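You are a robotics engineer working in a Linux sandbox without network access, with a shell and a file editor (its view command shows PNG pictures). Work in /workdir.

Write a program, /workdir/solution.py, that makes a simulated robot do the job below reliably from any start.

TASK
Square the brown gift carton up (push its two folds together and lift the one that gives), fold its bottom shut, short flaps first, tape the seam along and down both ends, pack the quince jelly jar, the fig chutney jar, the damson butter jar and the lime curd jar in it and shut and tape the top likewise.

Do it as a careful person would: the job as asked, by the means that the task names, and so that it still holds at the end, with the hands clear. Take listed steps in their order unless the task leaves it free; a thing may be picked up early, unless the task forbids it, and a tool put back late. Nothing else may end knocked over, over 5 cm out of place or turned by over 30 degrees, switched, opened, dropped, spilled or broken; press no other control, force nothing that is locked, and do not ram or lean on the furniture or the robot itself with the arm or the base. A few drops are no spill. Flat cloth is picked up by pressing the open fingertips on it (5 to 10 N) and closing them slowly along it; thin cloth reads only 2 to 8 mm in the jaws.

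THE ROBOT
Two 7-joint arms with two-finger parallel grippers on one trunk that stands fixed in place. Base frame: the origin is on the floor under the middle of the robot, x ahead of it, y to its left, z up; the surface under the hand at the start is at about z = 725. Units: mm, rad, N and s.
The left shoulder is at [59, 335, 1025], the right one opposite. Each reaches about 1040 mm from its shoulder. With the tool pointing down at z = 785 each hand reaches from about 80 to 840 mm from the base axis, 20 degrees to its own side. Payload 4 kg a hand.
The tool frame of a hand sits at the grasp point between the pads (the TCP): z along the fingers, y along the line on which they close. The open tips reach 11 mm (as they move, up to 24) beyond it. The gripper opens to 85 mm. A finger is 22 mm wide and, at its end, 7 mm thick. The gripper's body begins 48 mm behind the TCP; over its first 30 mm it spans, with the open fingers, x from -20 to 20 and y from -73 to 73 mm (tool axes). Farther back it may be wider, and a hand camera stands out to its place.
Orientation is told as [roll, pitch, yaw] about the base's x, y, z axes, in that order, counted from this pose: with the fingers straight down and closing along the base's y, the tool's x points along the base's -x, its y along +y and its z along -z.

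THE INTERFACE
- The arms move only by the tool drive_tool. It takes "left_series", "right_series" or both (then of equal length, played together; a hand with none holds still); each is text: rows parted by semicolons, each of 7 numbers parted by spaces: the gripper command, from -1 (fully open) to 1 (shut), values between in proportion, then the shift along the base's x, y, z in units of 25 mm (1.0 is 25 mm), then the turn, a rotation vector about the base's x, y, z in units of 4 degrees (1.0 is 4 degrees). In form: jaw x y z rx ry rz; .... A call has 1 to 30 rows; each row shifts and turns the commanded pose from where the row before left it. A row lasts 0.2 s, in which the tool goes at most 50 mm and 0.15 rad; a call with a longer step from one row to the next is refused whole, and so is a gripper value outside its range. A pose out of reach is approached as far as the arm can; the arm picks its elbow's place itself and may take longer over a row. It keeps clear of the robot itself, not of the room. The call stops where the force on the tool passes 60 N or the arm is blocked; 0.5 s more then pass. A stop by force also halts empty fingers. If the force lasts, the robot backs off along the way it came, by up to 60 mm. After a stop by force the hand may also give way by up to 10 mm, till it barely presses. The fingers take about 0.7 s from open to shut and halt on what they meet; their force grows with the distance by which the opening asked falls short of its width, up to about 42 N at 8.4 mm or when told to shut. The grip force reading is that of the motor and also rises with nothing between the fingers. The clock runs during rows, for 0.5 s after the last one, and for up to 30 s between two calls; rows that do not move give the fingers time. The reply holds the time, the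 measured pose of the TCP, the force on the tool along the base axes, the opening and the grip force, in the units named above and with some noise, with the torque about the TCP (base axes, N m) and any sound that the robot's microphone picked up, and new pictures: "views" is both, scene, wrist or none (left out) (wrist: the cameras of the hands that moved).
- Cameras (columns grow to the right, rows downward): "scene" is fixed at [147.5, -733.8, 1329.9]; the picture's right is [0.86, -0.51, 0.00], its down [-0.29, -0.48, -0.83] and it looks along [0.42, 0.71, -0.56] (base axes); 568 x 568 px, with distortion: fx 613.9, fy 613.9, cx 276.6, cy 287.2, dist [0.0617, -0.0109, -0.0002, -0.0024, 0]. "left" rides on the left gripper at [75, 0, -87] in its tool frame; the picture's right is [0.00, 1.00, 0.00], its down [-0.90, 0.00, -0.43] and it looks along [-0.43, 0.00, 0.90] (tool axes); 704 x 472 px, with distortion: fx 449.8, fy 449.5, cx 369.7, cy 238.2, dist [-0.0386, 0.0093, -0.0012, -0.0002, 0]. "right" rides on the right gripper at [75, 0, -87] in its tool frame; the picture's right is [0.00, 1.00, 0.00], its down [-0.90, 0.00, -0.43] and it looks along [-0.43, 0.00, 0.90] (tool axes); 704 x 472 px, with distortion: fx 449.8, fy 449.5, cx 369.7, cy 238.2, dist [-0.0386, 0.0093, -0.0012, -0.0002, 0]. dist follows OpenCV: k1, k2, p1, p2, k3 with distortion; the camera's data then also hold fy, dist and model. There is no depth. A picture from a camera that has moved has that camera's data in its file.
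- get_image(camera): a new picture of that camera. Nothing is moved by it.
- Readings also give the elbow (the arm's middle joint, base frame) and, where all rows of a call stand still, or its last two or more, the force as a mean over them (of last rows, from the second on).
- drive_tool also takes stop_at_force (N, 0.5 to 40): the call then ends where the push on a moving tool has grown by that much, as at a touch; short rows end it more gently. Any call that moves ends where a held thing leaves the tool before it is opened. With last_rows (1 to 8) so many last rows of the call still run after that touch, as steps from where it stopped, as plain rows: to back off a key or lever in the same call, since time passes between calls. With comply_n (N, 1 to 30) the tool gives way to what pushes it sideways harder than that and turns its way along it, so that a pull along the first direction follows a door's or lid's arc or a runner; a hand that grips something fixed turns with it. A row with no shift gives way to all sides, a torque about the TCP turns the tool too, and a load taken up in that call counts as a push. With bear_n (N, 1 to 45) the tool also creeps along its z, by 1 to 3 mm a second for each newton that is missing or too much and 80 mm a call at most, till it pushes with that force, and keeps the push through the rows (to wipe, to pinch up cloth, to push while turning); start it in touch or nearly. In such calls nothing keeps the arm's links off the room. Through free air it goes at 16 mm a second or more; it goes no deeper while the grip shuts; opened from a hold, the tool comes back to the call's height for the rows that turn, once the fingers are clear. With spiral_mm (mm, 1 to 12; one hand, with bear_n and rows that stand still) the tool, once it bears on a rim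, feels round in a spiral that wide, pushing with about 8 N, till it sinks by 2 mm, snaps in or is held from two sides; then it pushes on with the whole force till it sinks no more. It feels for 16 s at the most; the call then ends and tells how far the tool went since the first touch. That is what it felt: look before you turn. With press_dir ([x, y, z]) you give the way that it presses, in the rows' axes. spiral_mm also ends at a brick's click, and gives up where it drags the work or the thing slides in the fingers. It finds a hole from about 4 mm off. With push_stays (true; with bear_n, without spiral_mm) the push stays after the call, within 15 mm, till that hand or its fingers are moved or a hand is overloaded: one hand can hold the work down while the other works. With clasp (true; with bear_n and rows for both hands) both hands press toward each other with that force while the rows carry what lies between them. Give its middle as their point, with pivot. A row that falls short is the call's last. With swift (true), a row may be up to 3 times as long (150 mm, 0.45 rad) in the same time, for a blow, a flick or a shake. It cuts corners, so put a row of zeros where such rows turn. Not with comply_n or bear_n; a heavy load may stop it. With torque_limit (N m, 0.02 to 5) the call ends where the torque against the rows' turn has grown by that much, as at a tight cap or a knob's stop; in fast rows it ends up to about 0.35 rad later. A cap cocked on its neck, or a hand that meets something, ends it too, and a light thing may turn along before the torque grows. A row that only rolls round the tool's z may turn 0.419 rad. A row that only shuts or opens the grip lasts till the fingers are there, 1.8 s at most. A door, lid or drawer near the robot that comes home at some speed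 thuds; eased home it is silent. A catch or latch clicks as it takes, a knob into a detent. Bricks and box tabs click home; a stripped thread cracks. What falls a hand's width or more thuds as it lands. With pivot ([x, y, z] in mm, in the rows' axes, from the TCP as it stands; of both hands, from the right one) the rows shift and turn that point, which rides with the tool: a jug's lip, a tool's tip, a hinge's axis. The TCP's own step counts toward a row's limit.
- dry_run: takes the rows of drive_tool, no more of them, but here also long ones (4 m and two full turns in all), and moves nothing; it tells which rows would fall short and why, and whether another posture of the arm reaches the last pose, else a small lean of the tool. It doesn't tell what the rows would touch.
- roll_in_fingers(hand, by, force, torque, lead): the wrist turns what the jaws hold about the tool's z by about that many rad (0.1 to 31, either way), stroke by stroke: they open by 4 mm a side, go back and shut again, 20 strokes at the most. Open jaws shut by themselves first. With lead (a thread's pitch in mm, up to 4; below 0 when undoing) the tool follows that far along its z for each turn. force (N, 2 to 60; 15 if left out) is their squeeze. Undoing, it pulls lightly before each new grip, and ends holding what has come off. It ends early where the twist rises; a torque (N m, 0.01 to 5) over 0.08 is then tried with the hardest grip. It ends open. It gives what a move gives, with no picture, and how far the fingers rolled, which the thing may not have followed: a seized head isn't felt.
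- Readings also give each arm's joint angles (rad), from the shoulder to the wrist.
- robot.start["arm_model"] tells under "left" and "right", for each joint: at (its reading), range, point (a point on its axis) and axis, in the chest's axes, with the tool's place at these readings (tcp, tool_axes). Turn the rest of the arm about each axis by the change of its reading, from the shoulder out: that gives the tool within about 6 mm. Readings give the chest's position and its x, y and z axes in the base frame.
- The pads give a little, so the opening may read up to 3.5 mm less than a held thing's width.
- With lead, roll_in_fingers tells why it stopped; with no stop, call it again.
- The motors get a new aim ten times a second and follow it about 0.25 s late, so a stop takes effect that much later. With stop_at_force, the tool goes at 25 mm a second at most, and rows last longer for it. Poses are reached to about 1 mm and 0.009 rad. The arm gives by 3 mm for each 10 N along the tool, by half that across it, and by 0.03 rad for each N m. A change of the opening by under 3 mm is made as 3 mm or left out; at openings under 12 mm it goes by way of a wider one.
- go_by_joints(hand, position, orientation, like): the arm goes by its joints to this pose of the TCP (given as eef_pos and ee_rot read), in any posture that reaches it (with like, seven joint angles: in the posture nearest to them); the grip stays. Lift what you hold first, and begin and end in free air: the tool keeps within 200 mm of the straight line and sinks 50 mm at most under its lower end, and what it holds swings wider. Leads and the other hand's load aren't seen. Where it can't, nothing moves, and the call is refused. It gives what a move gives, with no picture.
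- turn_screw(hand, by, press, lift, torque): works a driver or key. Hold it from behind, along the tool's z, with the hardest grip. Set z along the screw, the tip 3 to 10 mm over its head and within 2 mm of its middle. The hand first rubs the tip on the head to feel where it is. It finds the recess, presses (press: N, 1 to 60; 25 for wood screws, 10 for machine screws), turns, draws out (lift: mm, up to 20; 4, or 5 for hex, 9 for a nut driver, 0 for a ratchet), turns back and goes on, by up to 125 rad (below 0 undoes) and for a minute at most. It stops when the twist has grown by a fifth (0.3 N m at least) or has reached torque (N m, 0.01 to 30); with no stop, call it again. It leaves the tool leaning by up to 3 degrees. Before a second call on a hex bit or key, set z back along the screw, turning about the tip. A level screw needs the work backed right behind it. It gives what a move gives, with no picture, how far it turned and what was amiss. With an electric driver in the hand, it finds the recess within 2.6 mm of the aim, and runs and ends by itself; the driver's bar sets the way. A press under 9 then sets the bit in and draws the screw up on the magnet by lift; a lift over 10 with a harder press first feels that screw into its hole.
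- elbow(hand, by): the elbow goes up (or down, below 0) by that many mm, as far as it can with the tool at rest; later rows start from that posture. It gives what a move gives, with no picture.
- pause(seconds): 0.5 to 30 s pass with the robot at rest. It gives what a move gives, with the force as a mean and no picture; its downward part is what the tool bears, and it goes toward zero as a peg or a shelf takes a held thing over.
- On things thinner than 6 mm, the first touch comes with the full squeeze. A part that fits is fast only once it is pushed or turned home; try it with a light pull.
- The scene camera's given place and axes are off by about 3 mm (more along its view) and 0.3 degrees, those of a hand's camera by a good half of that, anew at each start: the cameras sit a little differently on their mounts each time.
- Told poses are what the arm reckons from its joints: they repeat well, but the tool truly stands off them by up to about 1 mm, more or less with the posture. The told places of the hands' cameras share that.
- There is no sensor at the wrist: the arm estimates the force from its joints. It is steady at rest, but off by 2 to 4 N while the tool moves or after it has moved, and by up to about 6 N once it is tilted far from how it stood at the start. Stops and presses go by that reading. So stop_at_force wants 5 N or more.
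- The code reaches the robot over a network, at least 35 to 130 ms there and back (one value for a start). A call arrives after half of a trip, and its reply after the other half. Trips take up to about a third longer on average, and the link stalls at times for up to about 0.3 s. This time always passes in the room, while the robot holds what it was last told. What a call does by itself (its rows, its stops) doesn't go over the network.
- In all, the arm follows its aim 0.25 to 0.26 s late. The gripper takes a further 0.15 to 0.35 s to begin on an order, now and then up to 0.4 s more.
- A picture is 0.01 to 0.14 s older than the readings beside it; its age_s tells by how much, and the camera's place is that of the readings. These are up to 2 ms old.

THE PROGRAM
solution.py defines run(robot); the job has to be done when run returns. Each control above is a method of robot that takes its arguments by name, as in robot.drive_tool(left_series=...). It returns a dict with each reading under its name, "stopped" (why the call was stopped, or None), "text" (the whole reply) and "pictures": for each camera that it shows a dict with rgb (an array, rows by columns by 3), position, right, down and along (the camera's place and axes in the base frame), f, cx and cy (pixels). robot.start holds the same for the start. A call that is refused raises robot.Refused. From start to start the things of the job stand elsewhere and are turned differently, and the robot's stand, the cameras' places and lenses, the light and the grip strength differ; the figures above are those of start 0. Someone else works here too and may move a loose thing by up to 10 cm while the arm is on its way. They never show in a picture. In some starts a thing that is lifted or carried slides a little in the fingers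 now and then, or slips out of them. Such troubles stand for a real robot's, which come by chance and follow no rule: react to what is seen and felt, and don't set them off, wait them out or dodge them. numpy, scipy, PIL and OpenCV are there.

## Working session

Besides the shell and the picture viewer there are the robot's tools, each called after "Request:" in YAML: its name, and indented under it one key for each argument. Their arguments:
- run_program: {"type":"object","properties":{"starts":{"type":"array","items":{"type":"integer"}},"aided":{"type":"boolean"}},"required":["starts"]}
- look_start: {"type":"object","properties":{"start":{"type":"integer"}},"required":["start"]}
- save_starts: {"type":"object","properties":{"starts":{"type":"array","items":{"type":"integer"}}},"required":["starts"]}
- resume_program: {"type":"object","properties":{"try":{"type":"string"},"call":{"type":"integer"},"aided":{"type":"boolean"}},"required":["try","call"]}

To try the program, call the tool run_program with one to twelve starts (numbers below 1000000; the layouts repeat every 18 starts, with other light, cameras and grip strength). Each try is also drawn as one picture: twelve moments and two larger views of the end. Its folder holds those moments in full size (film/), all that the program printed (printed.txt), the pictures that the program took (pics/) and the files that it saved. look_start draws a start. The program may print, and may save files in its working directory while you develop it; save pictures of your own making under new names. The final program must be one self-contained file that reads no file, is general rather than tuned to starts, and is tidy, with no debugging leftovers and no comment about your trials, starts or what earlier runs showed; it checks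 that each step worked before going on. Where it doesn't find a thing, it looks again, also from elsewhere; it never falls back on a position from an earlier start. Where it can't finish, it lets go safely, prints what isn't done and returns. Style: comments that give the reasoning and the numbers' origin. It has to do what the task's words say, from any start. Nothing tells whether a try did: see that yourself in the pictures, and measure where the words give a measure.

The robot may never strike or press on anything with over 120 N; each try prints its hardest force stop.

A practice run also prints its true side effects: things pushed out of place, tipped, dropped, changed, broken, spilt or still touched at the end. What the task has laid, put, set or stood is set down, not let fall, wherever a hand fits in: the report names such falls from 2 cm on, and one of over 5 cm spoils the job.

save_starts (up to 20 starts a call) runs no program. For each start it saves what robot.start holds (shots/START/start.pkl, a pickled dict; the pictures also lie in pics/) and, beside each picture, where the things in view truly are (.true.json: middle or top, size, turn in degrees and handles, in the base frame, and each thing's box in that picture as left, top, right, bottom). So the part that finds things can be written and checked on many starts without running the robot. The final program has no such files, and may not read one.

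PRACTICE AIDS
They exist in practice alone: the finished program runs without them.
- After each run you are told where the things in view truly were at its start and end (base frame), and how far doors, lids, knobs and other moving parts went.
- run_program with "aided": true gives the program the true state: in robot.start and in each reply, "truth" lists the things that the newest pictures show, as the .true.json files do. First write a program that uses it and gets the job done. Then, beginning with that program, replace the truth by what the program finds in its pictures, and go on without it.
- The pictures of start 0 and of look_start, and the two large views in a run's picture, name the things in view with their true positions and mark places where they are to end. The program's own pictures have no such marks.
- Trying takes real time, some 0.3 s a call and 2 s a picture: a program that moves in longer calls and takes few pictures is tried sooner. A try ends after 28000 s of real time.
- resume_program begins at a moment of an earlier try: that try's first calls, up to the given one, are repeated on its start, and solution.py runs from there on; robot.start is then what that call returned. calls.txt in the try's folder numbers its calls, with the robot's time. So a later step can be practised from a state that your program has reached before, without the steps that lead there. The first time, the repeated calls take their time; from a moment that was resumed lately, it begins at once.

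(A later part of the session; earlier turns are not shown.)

```bash
cd /workdir && cat src/c_vision.py src/d_eyes.py
```

```text
# ---------------------------------------------------------------- finding things in pictures
#
# A thing is a list of flat faces, and a "shade" is a picture in which it is lighter than what
# lies around it. Its silhouette is first searched for coarsely, then fitted to the edges.

def project(view, points):
    """Pixels (column, row) of points of any array shape, with OpenCV's lens model."""
    x, y, depth = np.moveaxis((points - view["position"])
                              @ np.transpose([view["right"], view["down"], view["along"]]), -1, 0)
    x, y = (np.clip(v / np.maximum(depth, 1), -1.5, 1.5) for v in (x, y))
    k1, k2, p1, p2, k3 = view["dist"]
    r2 = x * x + y * y
    radial = 1 + r2 * (k1 + r2 * (k2 + r2 * k3))
    return np.stack([view["cx"] + view["f"] * (x * radial + 2 * p1 * x * y + p2 * (r2 + 2 * x * x)),
                     view["cy"] + view["fy"] * (y * radial + 2 * p2 * x * y + p1 * (r2 + 2 * y * y))], -1)


def sample(image, pixels):
    """The image at a grid of pixels, NaN outside of it."""
    return cv2.remap(image, pixels.astype(np.float32), None, cv2.INTER_LINEAR, borderValue=(np.nan,) * 3)


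def colours(view):
    """Hue (degrees), saturation and value (0 to 1), with the grain smoothed away."""
    rgb = cv2.GaussianBlur(view["rgb"].astype(np.float32) / 255, (0, 0), 1.0)
    return cv2.split(cv2.cvtColor(rgb, cv2.COLOR_RGB2HSV))


def ramp(values, low, high):
    return np.clip((values - low) / (high - low), 0, 1)


def board_shade(view):
    """Board is 8 degrees yellower than the wood of table and floor, and half again as light as
    the table. Each makes a step of about 1, whatever the exposure and the colour cast."""
    hue, saturation, value = colours(view)
    tray = ramp(hue, 41, 45) * ramp(saturation, 0.48, 0.56)
    brown = ramp(saturation, 0.05, 0.12) * ramp(hue, 80, 64) * (1 - tray)
    return brown * (4 * ramp(hue, 15, 47) + 2 * np.log(np.maximum(value, 0.15) / 0.15))


def hue_shade(view, wanted, within):
    hue, saturation, _ = colours(view)
    return 2 * ramp(np.abs(wrap(hue - wanted)), within * 1.3, within * 0.7) * ramp(saturation, 0.1, 0.25)


def lid_shade(view, name):
    if name != "quince jelly":
        return hue_shade(view, JARS[name], 28)
    # This lid is yellow like the tray, but lighter and with more blue in it. Its
    # lettering and then its white label (20 mm wide) are wiped out of the shade.
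    hue, saturation, value = colours(view)
    yellow_or_white = np.maximum(ramp(np.abs(hue - JARS[name]), 20, 12), ramp(saturation, 0.15, 0.08))
    shade = yellow_or_white * 2 * np.log(np.maximum(value ** 2 * (1 - saturation), 0.1) / 0.1)
    pixels_per_mm = view["f"] * view["along"][2] / (LID_HEIGHT - view["position"][2])
    for operation, width in ((cv2.MORPH_CLOSE, 5), (cv2.MORPH_OPEN, 28)):
        brush = cv2.getStructuringElement(cv2.MORPH_ELLIPSE, (int(width * pixels_per_mm) | 1,) * 2)
        shade = cv2.morphologyEx(shade, operation, brush)
    return shade


def rectangle(x0, x1, y0, y1, z=0.0):
    return np.array([(x0, y0, z), (x1, y0, z), (x1, y1, z), (x0, y1, z)], float)


def disc(centre, radius):
    return np.array([centre + radius * vec(cos(a), sin(a), 0) for a in range(0, 360, 15)])


def placed(faces, x, y, z, yaw):
    return [face @ turn(UP, yaw).T + (x, y, z) for face in faces]


def filled(polygons, shape):
    mask = np.zeros(shape, np.uint8)
    for polygon in polygons:
        cv2.fillPoly(mask, [np.round(polygon * 16).astype(np.int32)], 1, shift=4)
    return mask


def slopes(image):
    image = cv2.GaussianBlur(image, (0, 0), 1.0)
    return [cv2.Sobel(image, cv2.CV_32F, *order, scale=1 / 8) for order in ((1, 0), (0, 1))]


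def search(view, shade, faces, z, yaws):
    """Yields the (x, y, yaw) at which the shade falls off best across the silhouette of the faces."""
    camera, along = vec(*view["position"]), vec(*view["along"])
    distance = (z - camera[2]) / along[2]
    middle, pitch = camera + distance * along, distance / 170  # a cell is under 3 pixels wide
    cells = np.moveaxis(np.mgrid[-140:141, -140:141][::-1], 0, -1) * pitch
    ground = np.dstack([middle[:2] + cells, np.full(cells.shape[:2], z)])
    fall = np.nan_to_num(slopes(sample(shade, project(view, ground))))
    fall /= np.sqrt((fall ** 2).sum(0) + 0.15 ** 2)  # no edge counts for more than a fair one
    matches = []
    for yaw in yaws:
        shadows = [(face - camera)[:, :2] * (z - camera[2]) / (face - camera)[:, 2:] + (camera - middle)[:2]
                   for face in placed(faces, *middle, yaw)]
        half = int(max(np.abs(shadow).max() for shadow in shadows) / pitch) + 5
        outline = slopes(filled([s / pitch + half for s in shadows], (2 * half + 1,) * 2).astype(np.float32))
        matches.append(sum(cv2.filter2D(f, -1, o, borderType=cv2.BORDER_CONSTANT) for f, o in zip(fall, outline)))
    best, best_yaw = np.max(matches, axis=0), np.argmax(matches, axis=0)
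    for _ in range(4):
        cell = np.unravel_index(best.argmax(), best.shape)
        yield (*ground[cell][:2], yaws[best_yaw[cell]])
        best[np.linalg.norm(cells - cells[cell], axis=2) < 30] = -np.inf


def fit(view, shade, model, guess, slack, reach=12, spacing=4, within=2, keep=lambda points: True):
    """Adjust the numbers that model turns into faces till the silhouette lies on the edges.

    Each number is held to its guess within about its slack. Edges are sought within reach
    pixels, at points spacing mm apart. Returns the numbers, and the share of those points
    that end within so many pixels of an edge.
    """
    # One more number is the pixels by which blur makes the thing look larger all round.
    guess, slack = vec(*guess, 0), vec(*slack, 1)
    numbers = guess
    # The points round each face, as weights of its corners.
    weights = []
    for face in model(*guess[:-1]):
        corners = np.eye(len(face))
        lengths = np.linalg.norm(np.roll(face, -1, 0) - face, axis=1)
        weights.append(np.vstack([np.linspace(a, b, 2 * int(length / spacing + 1) + 1)[1::2]
                                  for a, b, length in zip(corners, np.roll(corners, -1, 0), lengths)]))

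    def rim(numbers):
        return np.vstack([w @ face for w, face in zip(weights, model(*numbers[:-1]))])

    for reach in (reach, reach * 0.6, reach * 0.3 + 1, within + 1):
        polygons = [project(view, face) for face in model(*numbers[:-1])]
        normals = []
        for w, polygon in zip(weights, polygons):
            sides = np.roll(polygon, -1, 0) - polygon
            sides = sides[np.argmax((w > 0) & (np.roll(w, -1, 1) > 0), axis=1)]
            normals.append(sides[:, ::-1] * (1, -1) * np.sign(cv2.contourArea(np.float32(polygon), True)))
        normals = np.vstack(normals)
        normals /= np.linalg.norm(normals, axis=1, keepdims=True) + 1e-9
        pixels = project(view, rim(numbers))
        covered = filled(polygons, shade.shape).astype(np.float32)
        outer = (sample(covered, (pixels + 2.5 * normals)[None])[0] < 0.5) & keep(rim(numbers))
        offsets = np.arange(-reach - 1.5, reach + 1.6, 0.5)
        across = sample(shade, pixels[:, None] + offsets[:, None] * normals[:, None])
        drop = cv2.GaussianBlur(np.nan_to_num(across[:, :-6] - across[:, 6:]), (7, 1), 1.5)
        offset, found = offsets[3:-3][drop.argmax(1)], outer & (drop.max(1) > 0.3)
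        if found.sum() < 12:
            return numbers[:-1], 0.0

        def misses(trial):
            moved = ((project(view, rim(trial)) - pixels) * normals).sum(1)
            return (moved + trial[-1] - offset)[found]

        for _ in range(3):  # Gauss-Newton steps, in which stray edges count less and less
            miss = misses(numbers)
            rates = np.transpose([misses(numbers + step) - miss for step in np.diag(slack * 0.01)]) / 0.01
            trust = 0.1 / (1 + (miss / (reach / 3)) ** 2)  # neighbouring points err alike
            numbers = numbers - slack * np.linalg.solve(rates.T * trust @ rates + np.eye(len(slack)),
                                                        rates.T * trust @ miss + (numbers - guess) / slack)
    return numbers[:-1], float(np.sum(np.abs(misses(numbers)) < within) / outer.sum())


def locate(view, shade, faces, z, yaws, least, plausible=lambda frame: True):
    """The frame of a rigid thing at height z, if at least this share of its outline is seen."""
    for guess in search(view, shade, faces, z, yaws):
        (x, y, yaw), share = fit(view, shade, lambda x, y, yaw: placed(faces, x, y, z, yaw), guess,
                                 (20, 20, 10), reach=8)
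        LAST.append(round(share,2))#DEV
        frame = Frame((x, y, z), wrap(yaw))
        frame.share = share
        if share > least and plausible(frame):
            return frame
    return None


def find_flat(view):
    # The folds bulge 2 mm beyond their creases, and the flaps stop as far short of them.
    faces = [rectangle(-x, x, -y, y, 2 * BOARD) for x, y in ((WALL / 2, HALF_FLAT + 2), (HALF_TUBE, HALF_FLAT - 2))]
    flat = locate(view, board_shade(view), faces, TABLE, range(-90, 90, 3), 0.6)
    if flat is None:
        return None

    def slot_darkness(side):
        """The slots between the upper flaps lie where the short wall meets the long one."""
        y = side * (HALF_FLAT - FLAT_SHORT)
        points = [[flat.at(x, y + dy, 2 * BOARD) for dy in range(-9, 10)] for x in range(-110, 111, 4)
                  if abs(x) > WALL / 2 + 5]
        value = sample(colours(view)[2], project(view, np.array(points)))
        return np.nanmean(np.median(value, axis=1) - value.min(axis=1))

    return flat if slot_darkness(1) > slot_darkness(-1) else Frame(flat.origin, wrap(flat.yaw + 180))


def find_tube(view):
    """The frame of the upper wall of the opened carton, with the angle of its sharp corners."""
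    def faces(corner):
        """About the upper wall's middle; the left wall slopes down and outward."""
        top = rectangle(-HALF_TUBE, HALF_TUBE, -HALF_LENGTH, HALF_LENGTH)
        slope = 2 * HALF_WIDTH * vec(0, cos(corner), -sin(corner))
        return [top, np.vstack([top[2:], top[:1:-1] + slope])]

    def height(corner):
        return TABLE + BOARD / 2 + 2 * HALF_WIDTH * sin(corner)

    shade = board_shade(view)
    tries = [fit(view, shade, lambda x, y, yaw, corner: placed(faces(corner), x, y, height(corner), yaw),
                 (*next(search(view, shade, faces(corner), height(corner), range(-30, 31, 3))), corner),
                 (20, 20, 10, 15)) for corner in (45, 55, 65, 75)]
    (x, y, yaw, corner), share = max(tries, key=lambda result: result[1])
    LAST.append(round(share,2))#DEV
    if share < 0.6:
        return None
    tube = Frame((x, y, height(corner)), yaw)
    tube.corner = corner
    return tube


def box_faces(skew, *flaps):
    """The upper end of a standing carton; flaps are the inward angles of far, left, near, right."""
    along, across = vec(HALF_LENGTH, 0, 0), HALF_WIDTH * vec(sin(skew), cos(skew), 0)
    faces, sides = [], ((along, across), (across, -along), (-along, -across), (-across, along))
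    for (crease, half), angle in zip(sides, flaps):
        outward = unit(np.cross(half, UP))
        half = half - 2 * unit(half)  # the slots between the flaps
        foot = crease + outward * BOARD / 2
        end = crease + (FLAP * UP + BOARD / 2 * outward) @ turn(np.cross(outward, UP), -angle)
        faces.append(np.array([foot - half, foot + half, end + half, end - half]))
    along, across = along + BOARD / 2 * unit(along), across + BOARD / 2 * unit(across)
    return faces + [np.array([along + across, across - along, -along - across, along - across])]


# The flaps as they stand at each stage of the work, having sprung back.
UPRIGHT, SPREAD, AJAR, CLOSED = (0, 0, 0, 0), (0, -36, 0, -36), (88, 52, 88, 52), (90, 90, 90, 90)
STAGES = (UPRIGHT, SPREAD, AJAR, CLOSED, (55, 0, 55, 0), (55, -36, 55, -36), (75, 0, 75, 50), (75, -36, 75, 50))


def find_box(view, end, stages, held=None):
    """The frame of a standing carton's upper end, with its flaps' angles and their nearest stage.

    Under the left hand only its far half shows; held is then where it was seen last.
    """
    shade, z, tries = board_shade(view), CREASES[end], []
    for stage, skew in product(stages, (-3, 7)):  # it springs back from square by up to 10 degrees
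        place = ((*held.origin[:2], held.yaw) if held
                 else next(search(view, shade, box_faces(skew, *stage), z, range(-42, 43, 3))))
        # Flaps that were never bent stand within 2 degrees; bent ones spring back less alike.
        slack = (20, 20, 10, 4, *(1 if angle in (0, 90) else 8 for angle in stage))
        tries.append((*fit(view, shade, lambda x, y, yaw, *shape: placed(box_faces(*shape), x, y, z, yaw),
                           (*place, skew, *stage), slack, reach=36 if held else 16,
                           keep=lambda points: points[:, 0] > (place[0] - 20 if held else 0)), stage))
    (x, y, yaw, skew, *flaps), share, stage = max(tries, key=lambda result: result[1])
    LAST.append(([round(t[1],2) for t in tries],np.round([skew,*flaps]).astype(int).tolist()))#DEV
    if share < 0.55:
        return None
    box = Frame((x, y, z), yaw)
    box.stage, box.flaps = stage, flaps
    return box


def find_gun(view):
    """The gun's frame, and whether it is overturned: its steel plate then hides most of the hub."""
    red = hue_shade(view, 3, 13)

    def redness(gun, centre, radius):
        return np.mean(sample(red, project(view, disc(gun.at(*centre), radius)[None])) > 1)

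    right_side = [disc(HUB, HUB_RADIUS), *(rectangle(*HANDLE, z) for z in (-12, 12))]
    other_side = [np.array([(33 + 34 * cos(a), -9 - 34 * sin(a), 25) for a in range(24, 157, 12)]),
                  *(rectangle(-153, -43, 6, 28, z) for z in (-18, 6))]
    if gun := locate(view, red, right_side, GUN_HEIGHT, range(0, 360, 4), 0.55,
                     lambda gun: redness(gun, HUB, 22) > 0.4):
        gun.overturned = False
    elif gun := locate(view, red, other_side, GUN_HEIGHT, range(0, 360, 2), 0.55,
                       lambda gun: redness(gun, (33, -32, 25), 6) > 0.6 > redness(gun, (33, 0, 25), 12)):
        gun.overturned = True
    return gun


def find_slide(view, position, axes):
    """How far the gun has slid and sagged in a hand at this pose, as slid takes it."""
    def hub(*slide):
        hold = slid(*slide)
        return [position + (disc(HUB, HUB_RADIUS) - hold.point) @ hold.axes @ axes.T]

    # The hub is 40 mm from the camera, so a degree of sag moves its rim by 10 pixels.
    shade = hue_shade(view, 3, 13) * ramp(colours(view)[2], 0.25, 0.4)
    slide, share = fit(view, shade, hub, (0, 0, 2), (20, 3, 10), reach=120, spacing=1, within=5)
    LAST.append(round(share,2))#DEV
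    return slide if share > 0.5 else None


def find_tape(view, box, side):
    """The taped shares of one end wall's upper 35 mm and of the seam's half on that side."""
    def taped(points):
        """Tape has half the blue of the board beside it, and up to 0.85 of it where it glares."""
        rows = np.array([[box.at(x, y, z) for y in (-48, -9, 9, 48)] for x, z in points])
        blue = 1 - sample(colours(view)[1], project(view, rows))
        LAST.append(np.round(np.max(blue[:, 1:3].max(1) / blue[:, ::3].mean(1)),2))#DEV
        return np.mean(blue[:, 1:3].max(1) < 0.9 * blue[:, ::3].mean(1))

    return (taped([(side * (HALF_LENGTH + BOARD / 2), -z) for z in range(12, 35, 2)]),
            taped([(side * x, BOARD / 2) for x in range(0, 86, 5)]))


def find_jar(view, name):
    hue, saturation, _ = colours(view)

    def is_lid(lid):
        """A ring of the lid's colour round a white label. Glare can turn the yellow lid white,
        and then only its whole outline tells it from a patch of paper."""
        ring, label = project(view, np.array([disc(lid.origin, 21), disc(lid.origin, 7)]))[:, None]
        tinted, depth = np.abs(wrap(sample(hue, ring) - JARS[name])) < 22, sample(saturation, ring)
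        if name == "quince jelly" and np.median(depth) < 0.2:
            return lid.share > 0.78 and np.mean(tinted | (depth < 0.04)) > 0.7
        return np.mean(tinted) > 0.6 and np.median(depth) > max(0.12, 1.6 * np.median(sample(saturation, label)))

    faces = [disc(vec(0, 0, z), JAR_RADIUS) for z in (-1, -9)]
    return locate(view, lid_shade(view, name), faces, LID_HEIGHT, [0], 0.5, is_lid)


def find_fallen(view, name):
    """The frame of a jar that lies, with x toward its lid, or of one that stands on its lid."""
    hue, saturation, value = colours(view)
    wanted, within, chroma = CONTENTS[name]
    contents = (ramp(np.abs(wrap(hue - wanted)), within * 1.2, within * 0.8)
                * ramp(saturation * value, chroma * 0.8, chroma * 1.2))
    label = ramp(saturation, 0.25, 0.15) * ramp(value, 0.55, 0.7)
    shade = cv2.morphologyEx(2 * np.maximum(contents, label), cv2.MORPH_CLOSE, np.ones((7, 7)))

    def mean_over(image, jar, xs):
        """On the upper side of the glass, at these places along its axis."""
        points = [[jar.at(x, JAR_RADIUS * sin(a), JAR_RADIUS * cos(a)) for a in range(-60, 61, 10)] for x in xs]
        return np.mean(sample(image, project(view, np.array(points))))

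    def is_filled(jar):
        return mean_over(contents, jar, range(-20, 21, 4)) > 0.15

    def lid_seen(jar):
        """Weighted by lightness, which tells a yellow lid from the tray."""
        return mean_over(hue_shade(view, JARS[name], 28) * value, jar, (27, 29, 31))

    def toward_lid(jar):
        """What is in a lying jar looks square, 46 mm each way."""
        return max((Frame(jar.origin, jar.yaw + a) for a in (0, 90, 180, 270)), key=lid_seen)

    ends = [disc(z * UP, 23) for z in (-23, 23)]
    lying = ([rectangle(-23, 23, -23, 23) @ turn(EX, a) for a in (-30, 0, 30)]
             + [end @ turn(EY, 90) for end in ends])
    if jar := locate(view, shade, lying, JAR_AXIS, range(0, 180, 6), 0.45,
                     lambda jar: is_filled(jar) and lid_seen(toward_lid(jar)) > 0.4):
        jar = toward_lid(jar)
        return Frame(jar.at(5, 0), jar.yaw)
    return locate(view, shade, [face + 10 * UP for face in (*ends, disc(0 * UP, 23))], JAR_AXIS, [0], 0.7, is_filled)


def find_tray(view):
    tray = locate(view, hue_shade(view, 53, 14), [TRAY_RIM], TABLE + 12, range(0, 180, 3), 0.55)
    if tray:
        tray.outline = np.vstack([np.linspace(tray.at(*a), tray.at(*b), 12)[:, :2]
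                                  for a, b in zip(TRAY_RIM, np.roll(TRAY_RIM, 1, 0))])
        tray.jars = {name: jar.origin for name in JARS if (jar := find_jar(view, name))}
    return tray
LAST=[]#DEV

# ---------------------------------------------------------------- looking

# Further viewpoints for a thing that is not where it was expected, as shifts of the camera.
DETOURS = (vec(0, 0, 90), vec(-70, -70, 90), vec(60, 70, 90), vec(60, -90, 60), vec(-70, 70, 60),
           vec(190, 0, 60), vec(100, -200, 60))


class Eyes:
    """Finds things with the hands' cameras, always ending on a view from straight above."""

    def __init__(self, arms):
        self.arms = arms
        self.squint = {hand: np.zeros(2) for hand in HANDS}  # pixels that each camera is off by
        self.view = None

    def look(self, hand, camera_at, yaw, tilt):
        view = self.arms.look(hand, camera_at, yaw, tilt)
        self.view = dict(view, cx=view["cx"] + self.squint[hand][0], cy=view["cy"] + self.squint[hand][1])
        return self.view

    def above(self, what, find, near, height, hand="right", yaw=-90, tilt=25, aside=vec(0, 0, 0),
              detours=DETOURS, any_view=False):
        """With any_view, a thing that glares from straight above counts as found from the side."""
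        spot, detour, detours, glimpse = near, None, list(detours), None
        for _ in range(len(detours) + 4):
            camera_at = at_height(spot, height) + aside + (0 if detour is None else detour)
            camera_at[2] = min(camera_at[2], 1320)  # higher up the wrist cannot bend down enough
            found = find(self.look(hand, camera_at, yaw, tilt))
            if found and detour is None and flat_distance(found.origin, spot) < 40:
                return found
            if found:
                spot, detour, glimpse = found.origin, None, found
            elif any_view and glimpse:
                return glimpse
            elif detours:
                spot, detour = near, detours.pop(0)
            else:
                break
        raise Trouble(f"{what} is not to be seen")

    def calibrate(self, near):
        """The right camera's mount is off by some 2 mm and 0.2 degrees. Seen from opposite
        sides the gun seems shifted opposite ways, and truly lies midway. Returns its frame."""
        self.arms.rest("right", -270)
        first = self.gun(near, yaw=-270)
        self.arms.rest("right", -90)
        second = self.gun(first.origin, yaw=-90)
        hubs = np.array([first.at(*HUB), second.at(*HUB)])
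        if flat_distance(*hubs) < 16:  # any more, and it has been moved meanwhile
            self.squint["right"] += project(self.view, hubs[1]) - project(self.view, hubs.mean(0))
        return second

    def flat(self, near):
        return self.above("the flat carton", find_flat, near, 1270)

    def tube(self, near, detours=DETOURS):
        return self.above("the opened carton", find_tube, near, 1250, detours=detours)

    def box(self, near, end, stages, detours=DETOURS):
        return self.above(f"the carton's {end}", lambda view: find_box(view, end, stages),
                          near, CREASES[end] + 380, detours=detours)

    def held_box(self, box, end):
        """The left hand stands on the near half, so the camera keeps over the far half."""
        return self.above(f"the carton's shut {end}", lambda view: find_box(view, end, [CLOSED], held=box),
                          box.origin, CREASES[end] + 270, aside=vec(60, 0, 0),
                          detours=(vec(15, -25, 50), vec(25, 15, -30)))

    def is_taped(self, box):
        """True if tape runs down both end walls and along the seam.

        Call it right after box: tape that glares in the slanted views is plain in that one.
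        """
        from_above = self.view
        for side, yaw in ((1, -180), (-1, 0)):
            self.arms.rest("right", yaw)
            wall, seam = find_tape(self.look("right", box.at(side * 240, 0, 220), yaw, 0), box, side)
            if wall < 0.8 or max(seam, find_tape(from_above, box, side)[1]) < 0.8:
                return False
        return True

    def gun(self, near, height=1150, yaw=-180):
        # From high up, three views cover all of the table over which the gun is ever carried.
        wide = [vec(x, y, 1290 - height) - at_height(near, 0) for x, y in ((560, -450), (620, -220), (560, -680))]
        return self.above("the tape gun", find_gun, near, height, yaw=yaw, tilt=15, aside=vec(25, 0, 0),
                          detours=[*wide, *DETOURS[:3]])

    def slide(self):
        """How the gun lies in the right hand."""
        for _ in range(2):
            self.arms.go("right", (None, None), rest=1, views="wrist")
            slide = find_slide(self.arms.reading["pictures"]["right"], *self.arms.pose("right"))
            if slide is not None:
                return slide
        raise Trouble("the gun is not in the hand as it should be")

    def tray(self, near):
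        return self.above("the tray", find_tray, near, 1200, hand="left", yaw=90, tilt=18)

    def jar(self, name, near, yaw):
        """Seen from where the hand hangs over it, ready to take it at this yaw."""
        return self.above(f"the {name} jar", lambda view: find_jar(view, name), near, 1010,
                          hand="left", yaw=yaw, tilt=0, aside=yawed(yaw) @ CAMERA * vec(1, 1, 0),
                          detours=[detour + 75 * UP for detour in DETOURS], any_view=True)

    def fallen_jar(self, name, near):
        """Seen a little from the left, in case it has rolled under the carton's spread flap."""
        self.arms.rest("left", 270)
        return self.above(f"the fallen {name} jar", lambda view: find_fallen(view, name), near, 1200,
                          hand="left", yaw=270, tilt=12, aside=vec(0, 90, 0), any_view=True)
```

```bash
cd /workdir && sed -n 1,400p src/e_steps.py
```

```text
# ---------------------------------------------------------------- the steps


def on_flap(box, outward, along, angle, axes):
    """Waypoint of shut fingers that fold a flap inward by angle, touching its outer face.

    The flap's crease lies toward outward from the box's middle. The fingers start near the
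    flap's end and work toward its middle as it goes down, where it no longer slips off them.
    """
    crease = outward * (HALF_LENGTH if outward[0] else HALF_WIDTH) + along
    up_flap = UP * cos(angle) - outward * sin(angle)
    face = UP * sin(angle) + outward * cos(angle)
    stand_off = BOARD / 2 + 11 * abs(axes[:, 0] @ face)  # an edge of the fingertips touches first
    point = crease + up_flap * (61 - 18 * sin(max(angle, 0))) + face * stand_off
    return box.waypoint(point, axes, tip(0), SHUT)


def shifted(waypoint, by):
    return (waypoint[0] + by, *waypoint[1:])


def holding_gun(part, at, axes, hold=HOLD):
    """The waypoint that brings a part of the gun to a point, with the gun turned to these axes."""
    return at + axes @ (hold.point - part), axes @ hold.axes


def rolled_up(gun, share, hold=HOLD):
    """The gun on its way from its side (share 0) to nearly upright (1), its heel on the table.

    Lifted flat, its head would twist it out of the pads; upright, they bear it squarely.
    The heel slides to where the handle rises clear of the carton and the wrist has room.
    """
    heel = gun.at(*HEEL)
    heel += share * (np.clip(heel, (540, -660, 0), (680, -490, np.inf)) - heel)
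    axes = (turn(UP, gun.yaw + (-35 - gun.yaw) * share) @ turn(EY, 25 * share ** 2)
            @ turn(EX, 75 * share))
    return holding_gun(HEEL, heel + UP * 12 * np.hypot(*axes[2, :2]), axes, hold)


def gun_route(gun):
    """From the heel's last touch to beside the station, within the reach of the wrist."""
    return [(rolled_up(gun, 1)[0] + 130 * UP, turn(UP, -30) @ turn(EY, 45) @ turn(EX, 90) @ HOLD.axes),
            (vec(500, -420, 1050), turn(EY, 65) @ turn(EX, 90) @ HOLD.axes)]


CLASP_DEPTH = 60  # below the box's upper end


def clasp(side, place, roll, slope, squeeze=4.5):
    """Waypoint of a hand whose fingers slope down at a long wall, one edge of their tips on it."""
    edge = 1 if slope >= 0 else -1
    spin = turn(EY, roll)
    point = vec(0, side * (73.3 - 0.85 * abs(sin(slope)) - squeeze), 11 * edge)
    return place.waypoint(spin @ point, spin @ leaning(side, 90 - slope, 90 * side), tip(edge, 50), 50)


def between(a, b, share):
    return Frame(a.origin + (b.origin - a.origin) * share, a.yaw + wrap(b.yaw - a.yaw) * share)


def astride(box, angle, opening=50):
    """Waypoint of the left hand with the left long flap between its jaws. The outer finger
    folds the flap, so that in the end one finger stands on each long flap."""
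    radius = 60 - 13 * sin(max(angle, 0))
    point = (-58, HALF_WIDTH - radius * sin(angle) + BOARD / 2 * cos(angle) - 25,
             radius * cos(angle) + BOARD / 2 * sin(angle))
    return box.waypoint(point, turn(EY, -10) @ DOWN, tip(1, 50), opening)


class Job:
    """The steps. Each looks first at how things stand, so it can be tried again."""

    def __init__(self, robot):
        self.arms = Arms(robot)
        self.eyes = Eyes(self.arms)
        self.gun = self.tray = self.carton = None  # where each was last seen
        self.flat_place = self.station = None
        self.gun_place = None  # where the gun belongs, while it is away from there
        self.hold, self.no_slide = HOLD, None
        self.stages = [UPRIGHT]  # how the flaps of the carton's upper end may stand
        self.pushed = self.lifted = self.turned = False  # what has been begun with the carton
        self.strays = []  # jars that have slipped out of the hand and cannot be taken as they are
        self.put_down = None  # frees a hand of what it carries, should a step go wrong

    def rest(self, left, right):
        self.arms.rest("right", right)
        self.arms.rest("left", left)

    def let_go(self):
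        """After trouble: set down what is carried, and lift both hands clear."""
        put_down, self.put_down = self.put_down, None
        if put_down:
            with suppress(Trouble):
                put_down()
        for hand in HANDS:
            with suppress(Trouble):
                self.arms.grip(hand, min(OPEN, self.arms.width(hand) + 15))
                if self.arms.aim[hand][0][2] < 1000:
                    self.arms.withdraw(hand, 50)
                    self.arms.go(hand, (at_height(self.arms.aim[hand][0], 1040), None))

    def survey(self):
        """Find the tray and the gun, and choose the working places between them."""
        self.rest(90, -270)
        self.tray = self.eyes.tray(vec(500, 110, 0))
        self.gun = self.eyes.calibrate(vec(480, -520, 0))
        # Within this patch both arms reach the folds.
        places = [Frame((x, y, TABLE), 0) for x in range(490, 551, 5) for y in range(-310, -79, 3)]
        self.flat_place = max(places, key=lambda place: min(self.room_for_flat(place), 20)
                              - 0.05 * flat_distance(place.origin, (500, -215))).origin
        # The hands need some 45 mm beside each long wall.
        beside_gun, beside_tray = self.gun.at(*HUB)[1] + 52 + 125, self.tray.outline[:, 1].min() - 115
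        y = min(max(-200, beside_gun), beside_tray)
        # Any nearer, and the right elbow cannot bend enough to take the gun down the near wall.
        self.station = vec(478 + 0.5 * (y + 200), y, TABLE)
        self.carton = Frame(self.flat_place, 0)

    def room_for_flat(self, flat):
        """The least gap between the things around and the flat carton with a hand at each fold."""
        tall = [(*jar[:2], JAR_RADIUS) for jar in self.tray.jars.values()]
        tall += [(*self.gun.at(x, y)[:2], radius) for x, y, radius in GUN_DISCS]
        every = tall + [(x, y, 0) for x, y in self.tray.outline]

        def gap(discs, half_size):
            discs = np.array(discs)
            beyond = np.abs((discs[:, :2] - flat.origin[:2]) @ flat.axes[:2, :2]) - half_size
            return np.min(np.linalg.norm(np.maximum(beyond, 0), axis=1)
                          + np.minimum(beyond.max(axis=1), 0) - discs[:, 2])

        # The carton itself, the fingertips, and the fingers' wider links above them.
        return min(gap(every, (HALF_TUBE, HALF_FLAT)), gap(every, (10, HALF_FLAT + 31)),
                   gap(tall, (47, HALF_FLAT + 44)))

    # ---- squaring up

    def square_up(self):
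        if self.pushed:
            with suppress(Trouble):  # the try before may have opened it after all
                return self.look_at_tube(detours=())
        self.line_up()
        self.push_folds()
        self.look_at_tube()

    def look_at_tube(self, detours=DETOURS):
        self.rest(90, -90)
        self.carton = self.eyes.tube(self.carton.origin, detours)
        return self.carton

    def line_up(self):
        """Slide the flat carton to where each hand has one of its folds on its own side."""
        for _ in range(7):
            self.rest(90, -90)
            flat = self.carton = self.eyes.flat(self.carton.origin)
            miss = flat_distance(self.flat_place, flat.origin)
            if abs(flat.yaw) < 6 and (miss < 5 or miss < 20 and self.room_for_flat(flat) > 5):
                return
            self.slide(flat)
        raise Trouble("the flat carton does not slide into place")

    def slide(self, flat):
        """Two fingertips pressed on the carton drag it: they grip it better than the table does."""
        arms = self.arms
        swing = np.clip(-flat.yaw, -48, 48)
        start = Frame(flat.origin, -swing / 2)
        across = flat.axes.T @ start.axes[:, 1]
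        spread = 1 / max(abs(across[0]) / (HALF_TUBE - 22), abs(across[1]) / (HALF_FLAT - 25))

        def finger(side, place, height):
            return place.waypoint((0, side * spread, height), leaning(side, 15, 90 * side), tip(-1), SHUT)

        arms.both(finger, [(start, 200), (start, 30)])
        arms.both(finger, [(start, 14)], step=5, rest=2)
        for hand in HANDS:
            if arms.press(hand, 7, depth=14, unloaded=arms.force(hand)[2]) < 4:
                raise Trouble("the fingers do not feel the flat carton")
        depth = {SIDE[hand]: arms.aim[hand][0][2] - finger(SIDE[hand], start, 0)[0][2] for hand in HANDS}
        # Lying far askew, it first goes to the middle, so that its corners swing clear.
        askew = abs(flat.yaw) > 35
        goal = vec(455, *self.flat_place[1:]) if abs(flat.yaw) > 48 else self.flat_place
        stages = [(Frame(flat.origin + (goal - flat.origin) * min(1, t * (2 if askew else 1)),
                         start.yaw + swing * (max(0, 2 * t - 1) if askew else t)),)
                  for t in np.linspace(0, 1, 9)[1:]]
        arms.both(lambda side, place: finger(side, place, depth[side]), stages, step=10, swing=0.06)
        arms.both(finger, [(*stages[-1], 200)])
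        self.carton = Frame(goal, flat.yaw + swing)

    def push_folds(self):
        """Push the two folds together, lift the one that gives, and bend the creases well over."""
        arms, flat = self.arms, self.carton
        height = {1: 0.0, -1: 0.0}

        def at_fold(side, inward, lift):
            point = (0, side * (HALF_FLAT - inward), height[side] + lift[side < 0])
            return flat.waypoint(point, leaning(side, 6, 90 * side), tip(1), SHUT)

        def above_table(hand, edge):
            p, axes = arms.pose(hand)
            return (p + axes @ tip(edge))[2] - TABLE

        # The folds are 7 mm thick, so each hand feels for the table to get its height right.
        arms.both(at_fold, [(-7, (200, 200)), (-7, (30, 30))])
        arms.both(at_fold, [(-7, (12, 12))], step=6)
        arms.both(at_fold, [(-7, (0.5, 0.5))], step=3, rest=2)
        table = {SIDE[hand]: above_table(hand, -1) for hand in HANDS}
        if max(table.values()) > 3:
            raise Trouble("a finger came down on something beside the fold")
        # The left fold is met at its middle, the right one a little higher, so the left gives.
        wanted = {1: table[1] + 3.5, -1: table[-1] + 5.4}
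        height.update(wanted)
        for _ in range(3):
            arms.both(at_fold, [(-3, (0, 0))], rest=1)
            errors = {SIDE[hand]: wanted[SIDE[hand]] - above_table(hand, 1) for hand in HANDS}
            if max(map(abs, errors.values())) < 0.4:
                break
            for side in errors:
                height[side] += 0.7 * errors[side]
        arms.both(at_fold, [(6, (0, 0))], step=2, rest=2)
        height.update(wanted)
        flat_span, self.pushed = arms.span(), True
        # The arms give about 1 mm a newton, and the fold gives at 15 to 30 N. It then opens by
        # the 20 degrees that these heights allow, which brings the hands 7 mm nearer.
        lifting = [(6, (20, 0)), (12, (20, 0)), (16, (32, 8))]
        arms.both(at_fold, lifting, step=2, rest=2)
        for inward in (20, 24, 28, 32):
            arms.both(at_fold, [(inward, (44, 16))], step=3, rest=2)
            if arms.span() < flat_span - 5:
                break

        def opened(side, corner, rise, left_lean, right_lean, squeeze):
            """The lower crease stays on the table, the short wall beside it rises by rise, and
            the corners at the fingers are open by corner."""
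            wall, slope = (FLAT_LONG, corner - rise) if side > 0 else (FLAT_SHORT, rise)
            lean = left_lean if side > 0 else right_lean
            point = (0, HALF_FLAT - FLAT_LONG + side * (wall * cos(slope) - squeeze),
                     max(4 + wall * sin(slope), table[side] + 1.5 + 22 * sin(lean)))
            return flat.waypoint(point, leaning(side, lean, 90 * side), tip(1), SHUT)

        stages = np.array([(40, 21, 12, 12, 9), (60, 33, 18, 18, 2), (90, 53, 25, 25, -2),
                           (110, 66, 35, 35, -2), (125, 78, 40, 40, -2), (100, 75, 32, 32, -2),
                           (80, 72, 28, 22, -2), (60, 58, 25, 15, -2), (45, 45, 25, 15, -8)], float)
        arms.both(opened, stages[:1], step=8, rest=1)
        if arms.span() > flat_span - 8:
            arms.both(at_fold, [*lifting[::-1], (6, (0, 0)), (-7, (0, 0))], step=5)
            raise Trouble("neither fold gives")
        for before, stage in zip(stages, stages[1:]):
            # While its spring holds it between the fingers, it is eased to where the left elbow
            # will have room for taking its flap.
            if stage[0] >= 100:
                flat = self.carton = Frame(flat.origin - EY * np.clip(flat.origin[1] + 140, 0, 20), flat.yaw)
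            arms.both(opened, np.linspace(before, stage, 5)[1:], step=8, rest=1)
        arms.move(**{hand: [(arms.aim[hand][0] + flat.axes @ vec(0, SIDE[hand] * out, up), None)
                            for out, up in ((22, 25), (40, 220))] for hand in HANDS})

    def stand_up(self):
        """Take the lying tube by a bottom flap, bend it square, and stand it bottom up."""
        arms = self.arms
        if self.lifted:
            with suppress(Trouble):  # it may have come to stand after all
                return self.look_at_box("bottom", detours=())
        tube = self.look_at_tube()
        arms.rest("right", -90)
        # The level hand comes from the left front: straight from the front is the robot's trunk.
        axes = turn(UP, -45) @ turn(EY, -90) @ turn(UP, 90) @ DOWN
        pinch = vec(-WALL / 2 - 45, -10, 0)
        take = tube.waypoint(pinch, axes, opening=60)
        back = tube.axes @ vec(-60, 0, 0)
        # Between level and upright the hand swings 35 degrees to the left. The straight way leads
        # through the stretched wrist, from which it may come out wound up to its stop.
        halfway = turn(UP, 35) @ turn(EY, 45) @ axes
        arms.go("left", (vec(470, -120, 1040), halfway, 60), shifted(take, back + 140 * UP), shifted(take, back))
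        if arms.go("left", take, stop_at_force=15) or not 2 < arms.grip("left", SHUT) < 6:
            raise Trouble("the left hand missed the flap")

        def upright(crease, yaw):
            """The pinched flap straight up, the middle of its crease at this point."""
            return Frame(crease, yaw).waypoint(turn(EY, 90) @ (pinch + WALL / 2 * EX), turn(EY, 90) @ axes)

        def set_down():
            down = upright(at_height(self.station, CREASES["bottom"]) + HALF_WIDTH * EY, 90)
            arms.go("left", shifted(down, 75 * UP), shifted(down, 25 * UP), carrying=["left"])
            arms.go("left", shifted(down, -1 * UP), step=4, stop_at_force=12)
            arms.grip("left", 40)
            arms.shift("left", -60 * down[1][:, 2] + 30 * UP)
            self.carton = Frame(self.station, 0)

        def let_wall_go():
            arms.grip("right", 40)
            arms.withdraw("right", 80)
            arms.go("right", (REST["right"] + vec(0, -50, 20), yawed(-90)))

        # It hangs clear of the jars and the gun, with its far wall in the left hand.
        crease = vec(530, -230, CREASES["bottom"] + 75)
        self.lifted = True
        arms.go("left", (at_height(take[0], 1000), None), (vec(470, -210, 1060), halfway),
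                upright(crease + 30 * UP, 35), upright(crease, 0), carrying=["left"])

        def near_wall(corner):
            point = crease + vec(-FLAT_SHORT * sin(corner) - BOARD, FLAT_SHORT * cos(corner) - 60, 45)
            return point, leaning(-1, 30, -90)

        self.put_down = lambda: (let_wall_go(), set_down())
        # Hanging, it takes the angle that its creases have kept: some 60 degrees.
        for corner in max(tube.corner, 60) - 4 + vec(0, 14, -14):
            point, slant = near_wall(corner)
            arms.go("right", (point - 80 * slant[:, 2], slant, 55))
            if not arms.go("right", (point, slant), stop_at_force=10) and 2 < arms.grip("right", SHUT) < 6:
                break
            arms.grip("right", 55)
            arms.withdraw("right", 80)
        else:
            raise Trouble("the right hand missed the flap")
        # The creases spring back by some 50 degrees, so they are bent that far beyond square.
        arms.go("right", *map(near_wall, np.linspace(corner, 137, 9)[1:]), step=15, carrying=HANDS)
        arms.wait(3)
        arms.go("right", *map(near_wall, np.linspace(137, 92, 6)[1:]), step=15, carrying=HANDS)
        let_wall_go()
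        self.put_down = None
        set_down()
        self.look_at_box("bottom")

    def look_at_box(self, end, left=0, detours=DETOURS):
        self.rest(left, -90)
        self.carton = self.eyes.box(self.carton.origin, end, self.stages, detours)
        return self.carton

    def box_at_station(self, end, left=0):
        """Look at the standing carton. Only near the station do the hands reach all round it,
        so from anywhere else they slide it back there."""
        for _ in range(3):
            box = self.look_at_box(end, left=left)
            if flat_distance(box.origin, self.station) < 30 and abs(box.yaw) < 10:
                return box
            self.rest(90, -90)
            start = self.clasp_box()
            goal = Frame(at_height(self.station, start.origin[2]), 0)
            self.arms.both(clasp, [(between(start, goal, t), 0, 45) for t in np.linspace(0, 1, 6)], step=8)
            self.arms.both(clasp, [(goal, 0, 45, -60), (Frame(goal.at(0, 0, 220), 0), 0, 45, -80)])
            self.carton = goal
        raise Trouble("the carton does not slide to its station")

    # ---- shutting an end

    def shut(self, end):
        self.tidy_gun()
        box = self.box_at_station(end)
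        if box.stage not in (AJAR, CLOSED):
            self.stages = STAGES
            self.fold(end)
        elif self.eyes.is_taped(box):
            return
        else:
            self.arms.rest("right", -180)
            self.arms.go("left", shifted(astride(box, 85), 120 * UP), shifted(astride(box, 85), 50 * UP), rest=1)
            unloaded = self.arms.force("left")[2]
            self.arms.go("left", astride(box, 85), step=5, rest=1)
            self.hold_seam(unloaded)
        self.stages = [AJAR, CLOSED]
        self.carton = self.eyes.held_box(box, end)
        self.take_gun()
        self.roll_tape()
        self.put_gun_back()
        self.arms.rest("left", 90)
        self.tidy_gun()
        if not self.eyes.is_taped(self.look_at_box(end, left=90)):
            raise Trouble("the tape does not run all the way")

    def hold_seam(self, unloaded):
        """The flaps' springs take up to 9 N; the rest keeps the box from sliding under the gun."""
        if self.arms.press("left", 13, depth=21, unloaded=unloaded) < 8:
            raise Trouble("the left hand does not feel the long flaps")

    def fold(self, end):
        """Fold the short flaps, then the long ones. The left hand ends holding the seam shut."""
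        arms, box = self.arms, self.carton
        arms.rest("right", -180)

        def short_flap(side, angle, lift=0):
            axes = turn(EY, -10 * side) @ yawed(90 * side - 90)
            return shifted(on_flap(box, -side * EX, 0, angle, axes), lift * UP)

        # Held 15 degrees past flat for a while, they stay more than half shut.
        arms.both(short_flap, [(-22, 80), (-22, -3)])
        arms.both(short_flap, [(angle, -3) for angle in range(0, 106, 15)], step=12)
        arms.wait(6)
        arms.both(short_flap, [(80,), (60,), (40, 10)], step=15)

        # The left hand's open fingers keep both down while the right long flap comes over.
        left_start, right_start = (min(int(angle), -7) - 18 for angle in box.flaps[1::2])  # outside of them
        slant = leaning(-1, 28, 90)
        right_flap = [on_flap(box, -EY, 35 * EX, angle, slant) for angle in (*range(right_start, 85, 12), 91)]
        outside = box.axes @ vec(0, -20, 0)
        arms.go("right", (box.at(60, -20, 125), box.axes @ leaning(-1, 15, 180)),
                (box.at(60, -170, 150), None), shifted(right_flap[0], outside + 80 * UP),
                shifted(right_flap[0], outside))
        keep = [box.waypoint((0, 32, height), leaning(1, 15, 270), tip(1, OPEN), OPEN) for height in (116, 56, -12)]
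        arms.go("left", (box.at(-60, 20, 125), box.axes @ leaning(1, 15, 0)),
                (box.at(-30, 70, 140), box.axes @ leaning(1, 15, 90), OPEN),
                (None, box.axes @ leaning(1, 15, 180)), *keep[:2])
        arms.go("left", keep[2], step=10)
```

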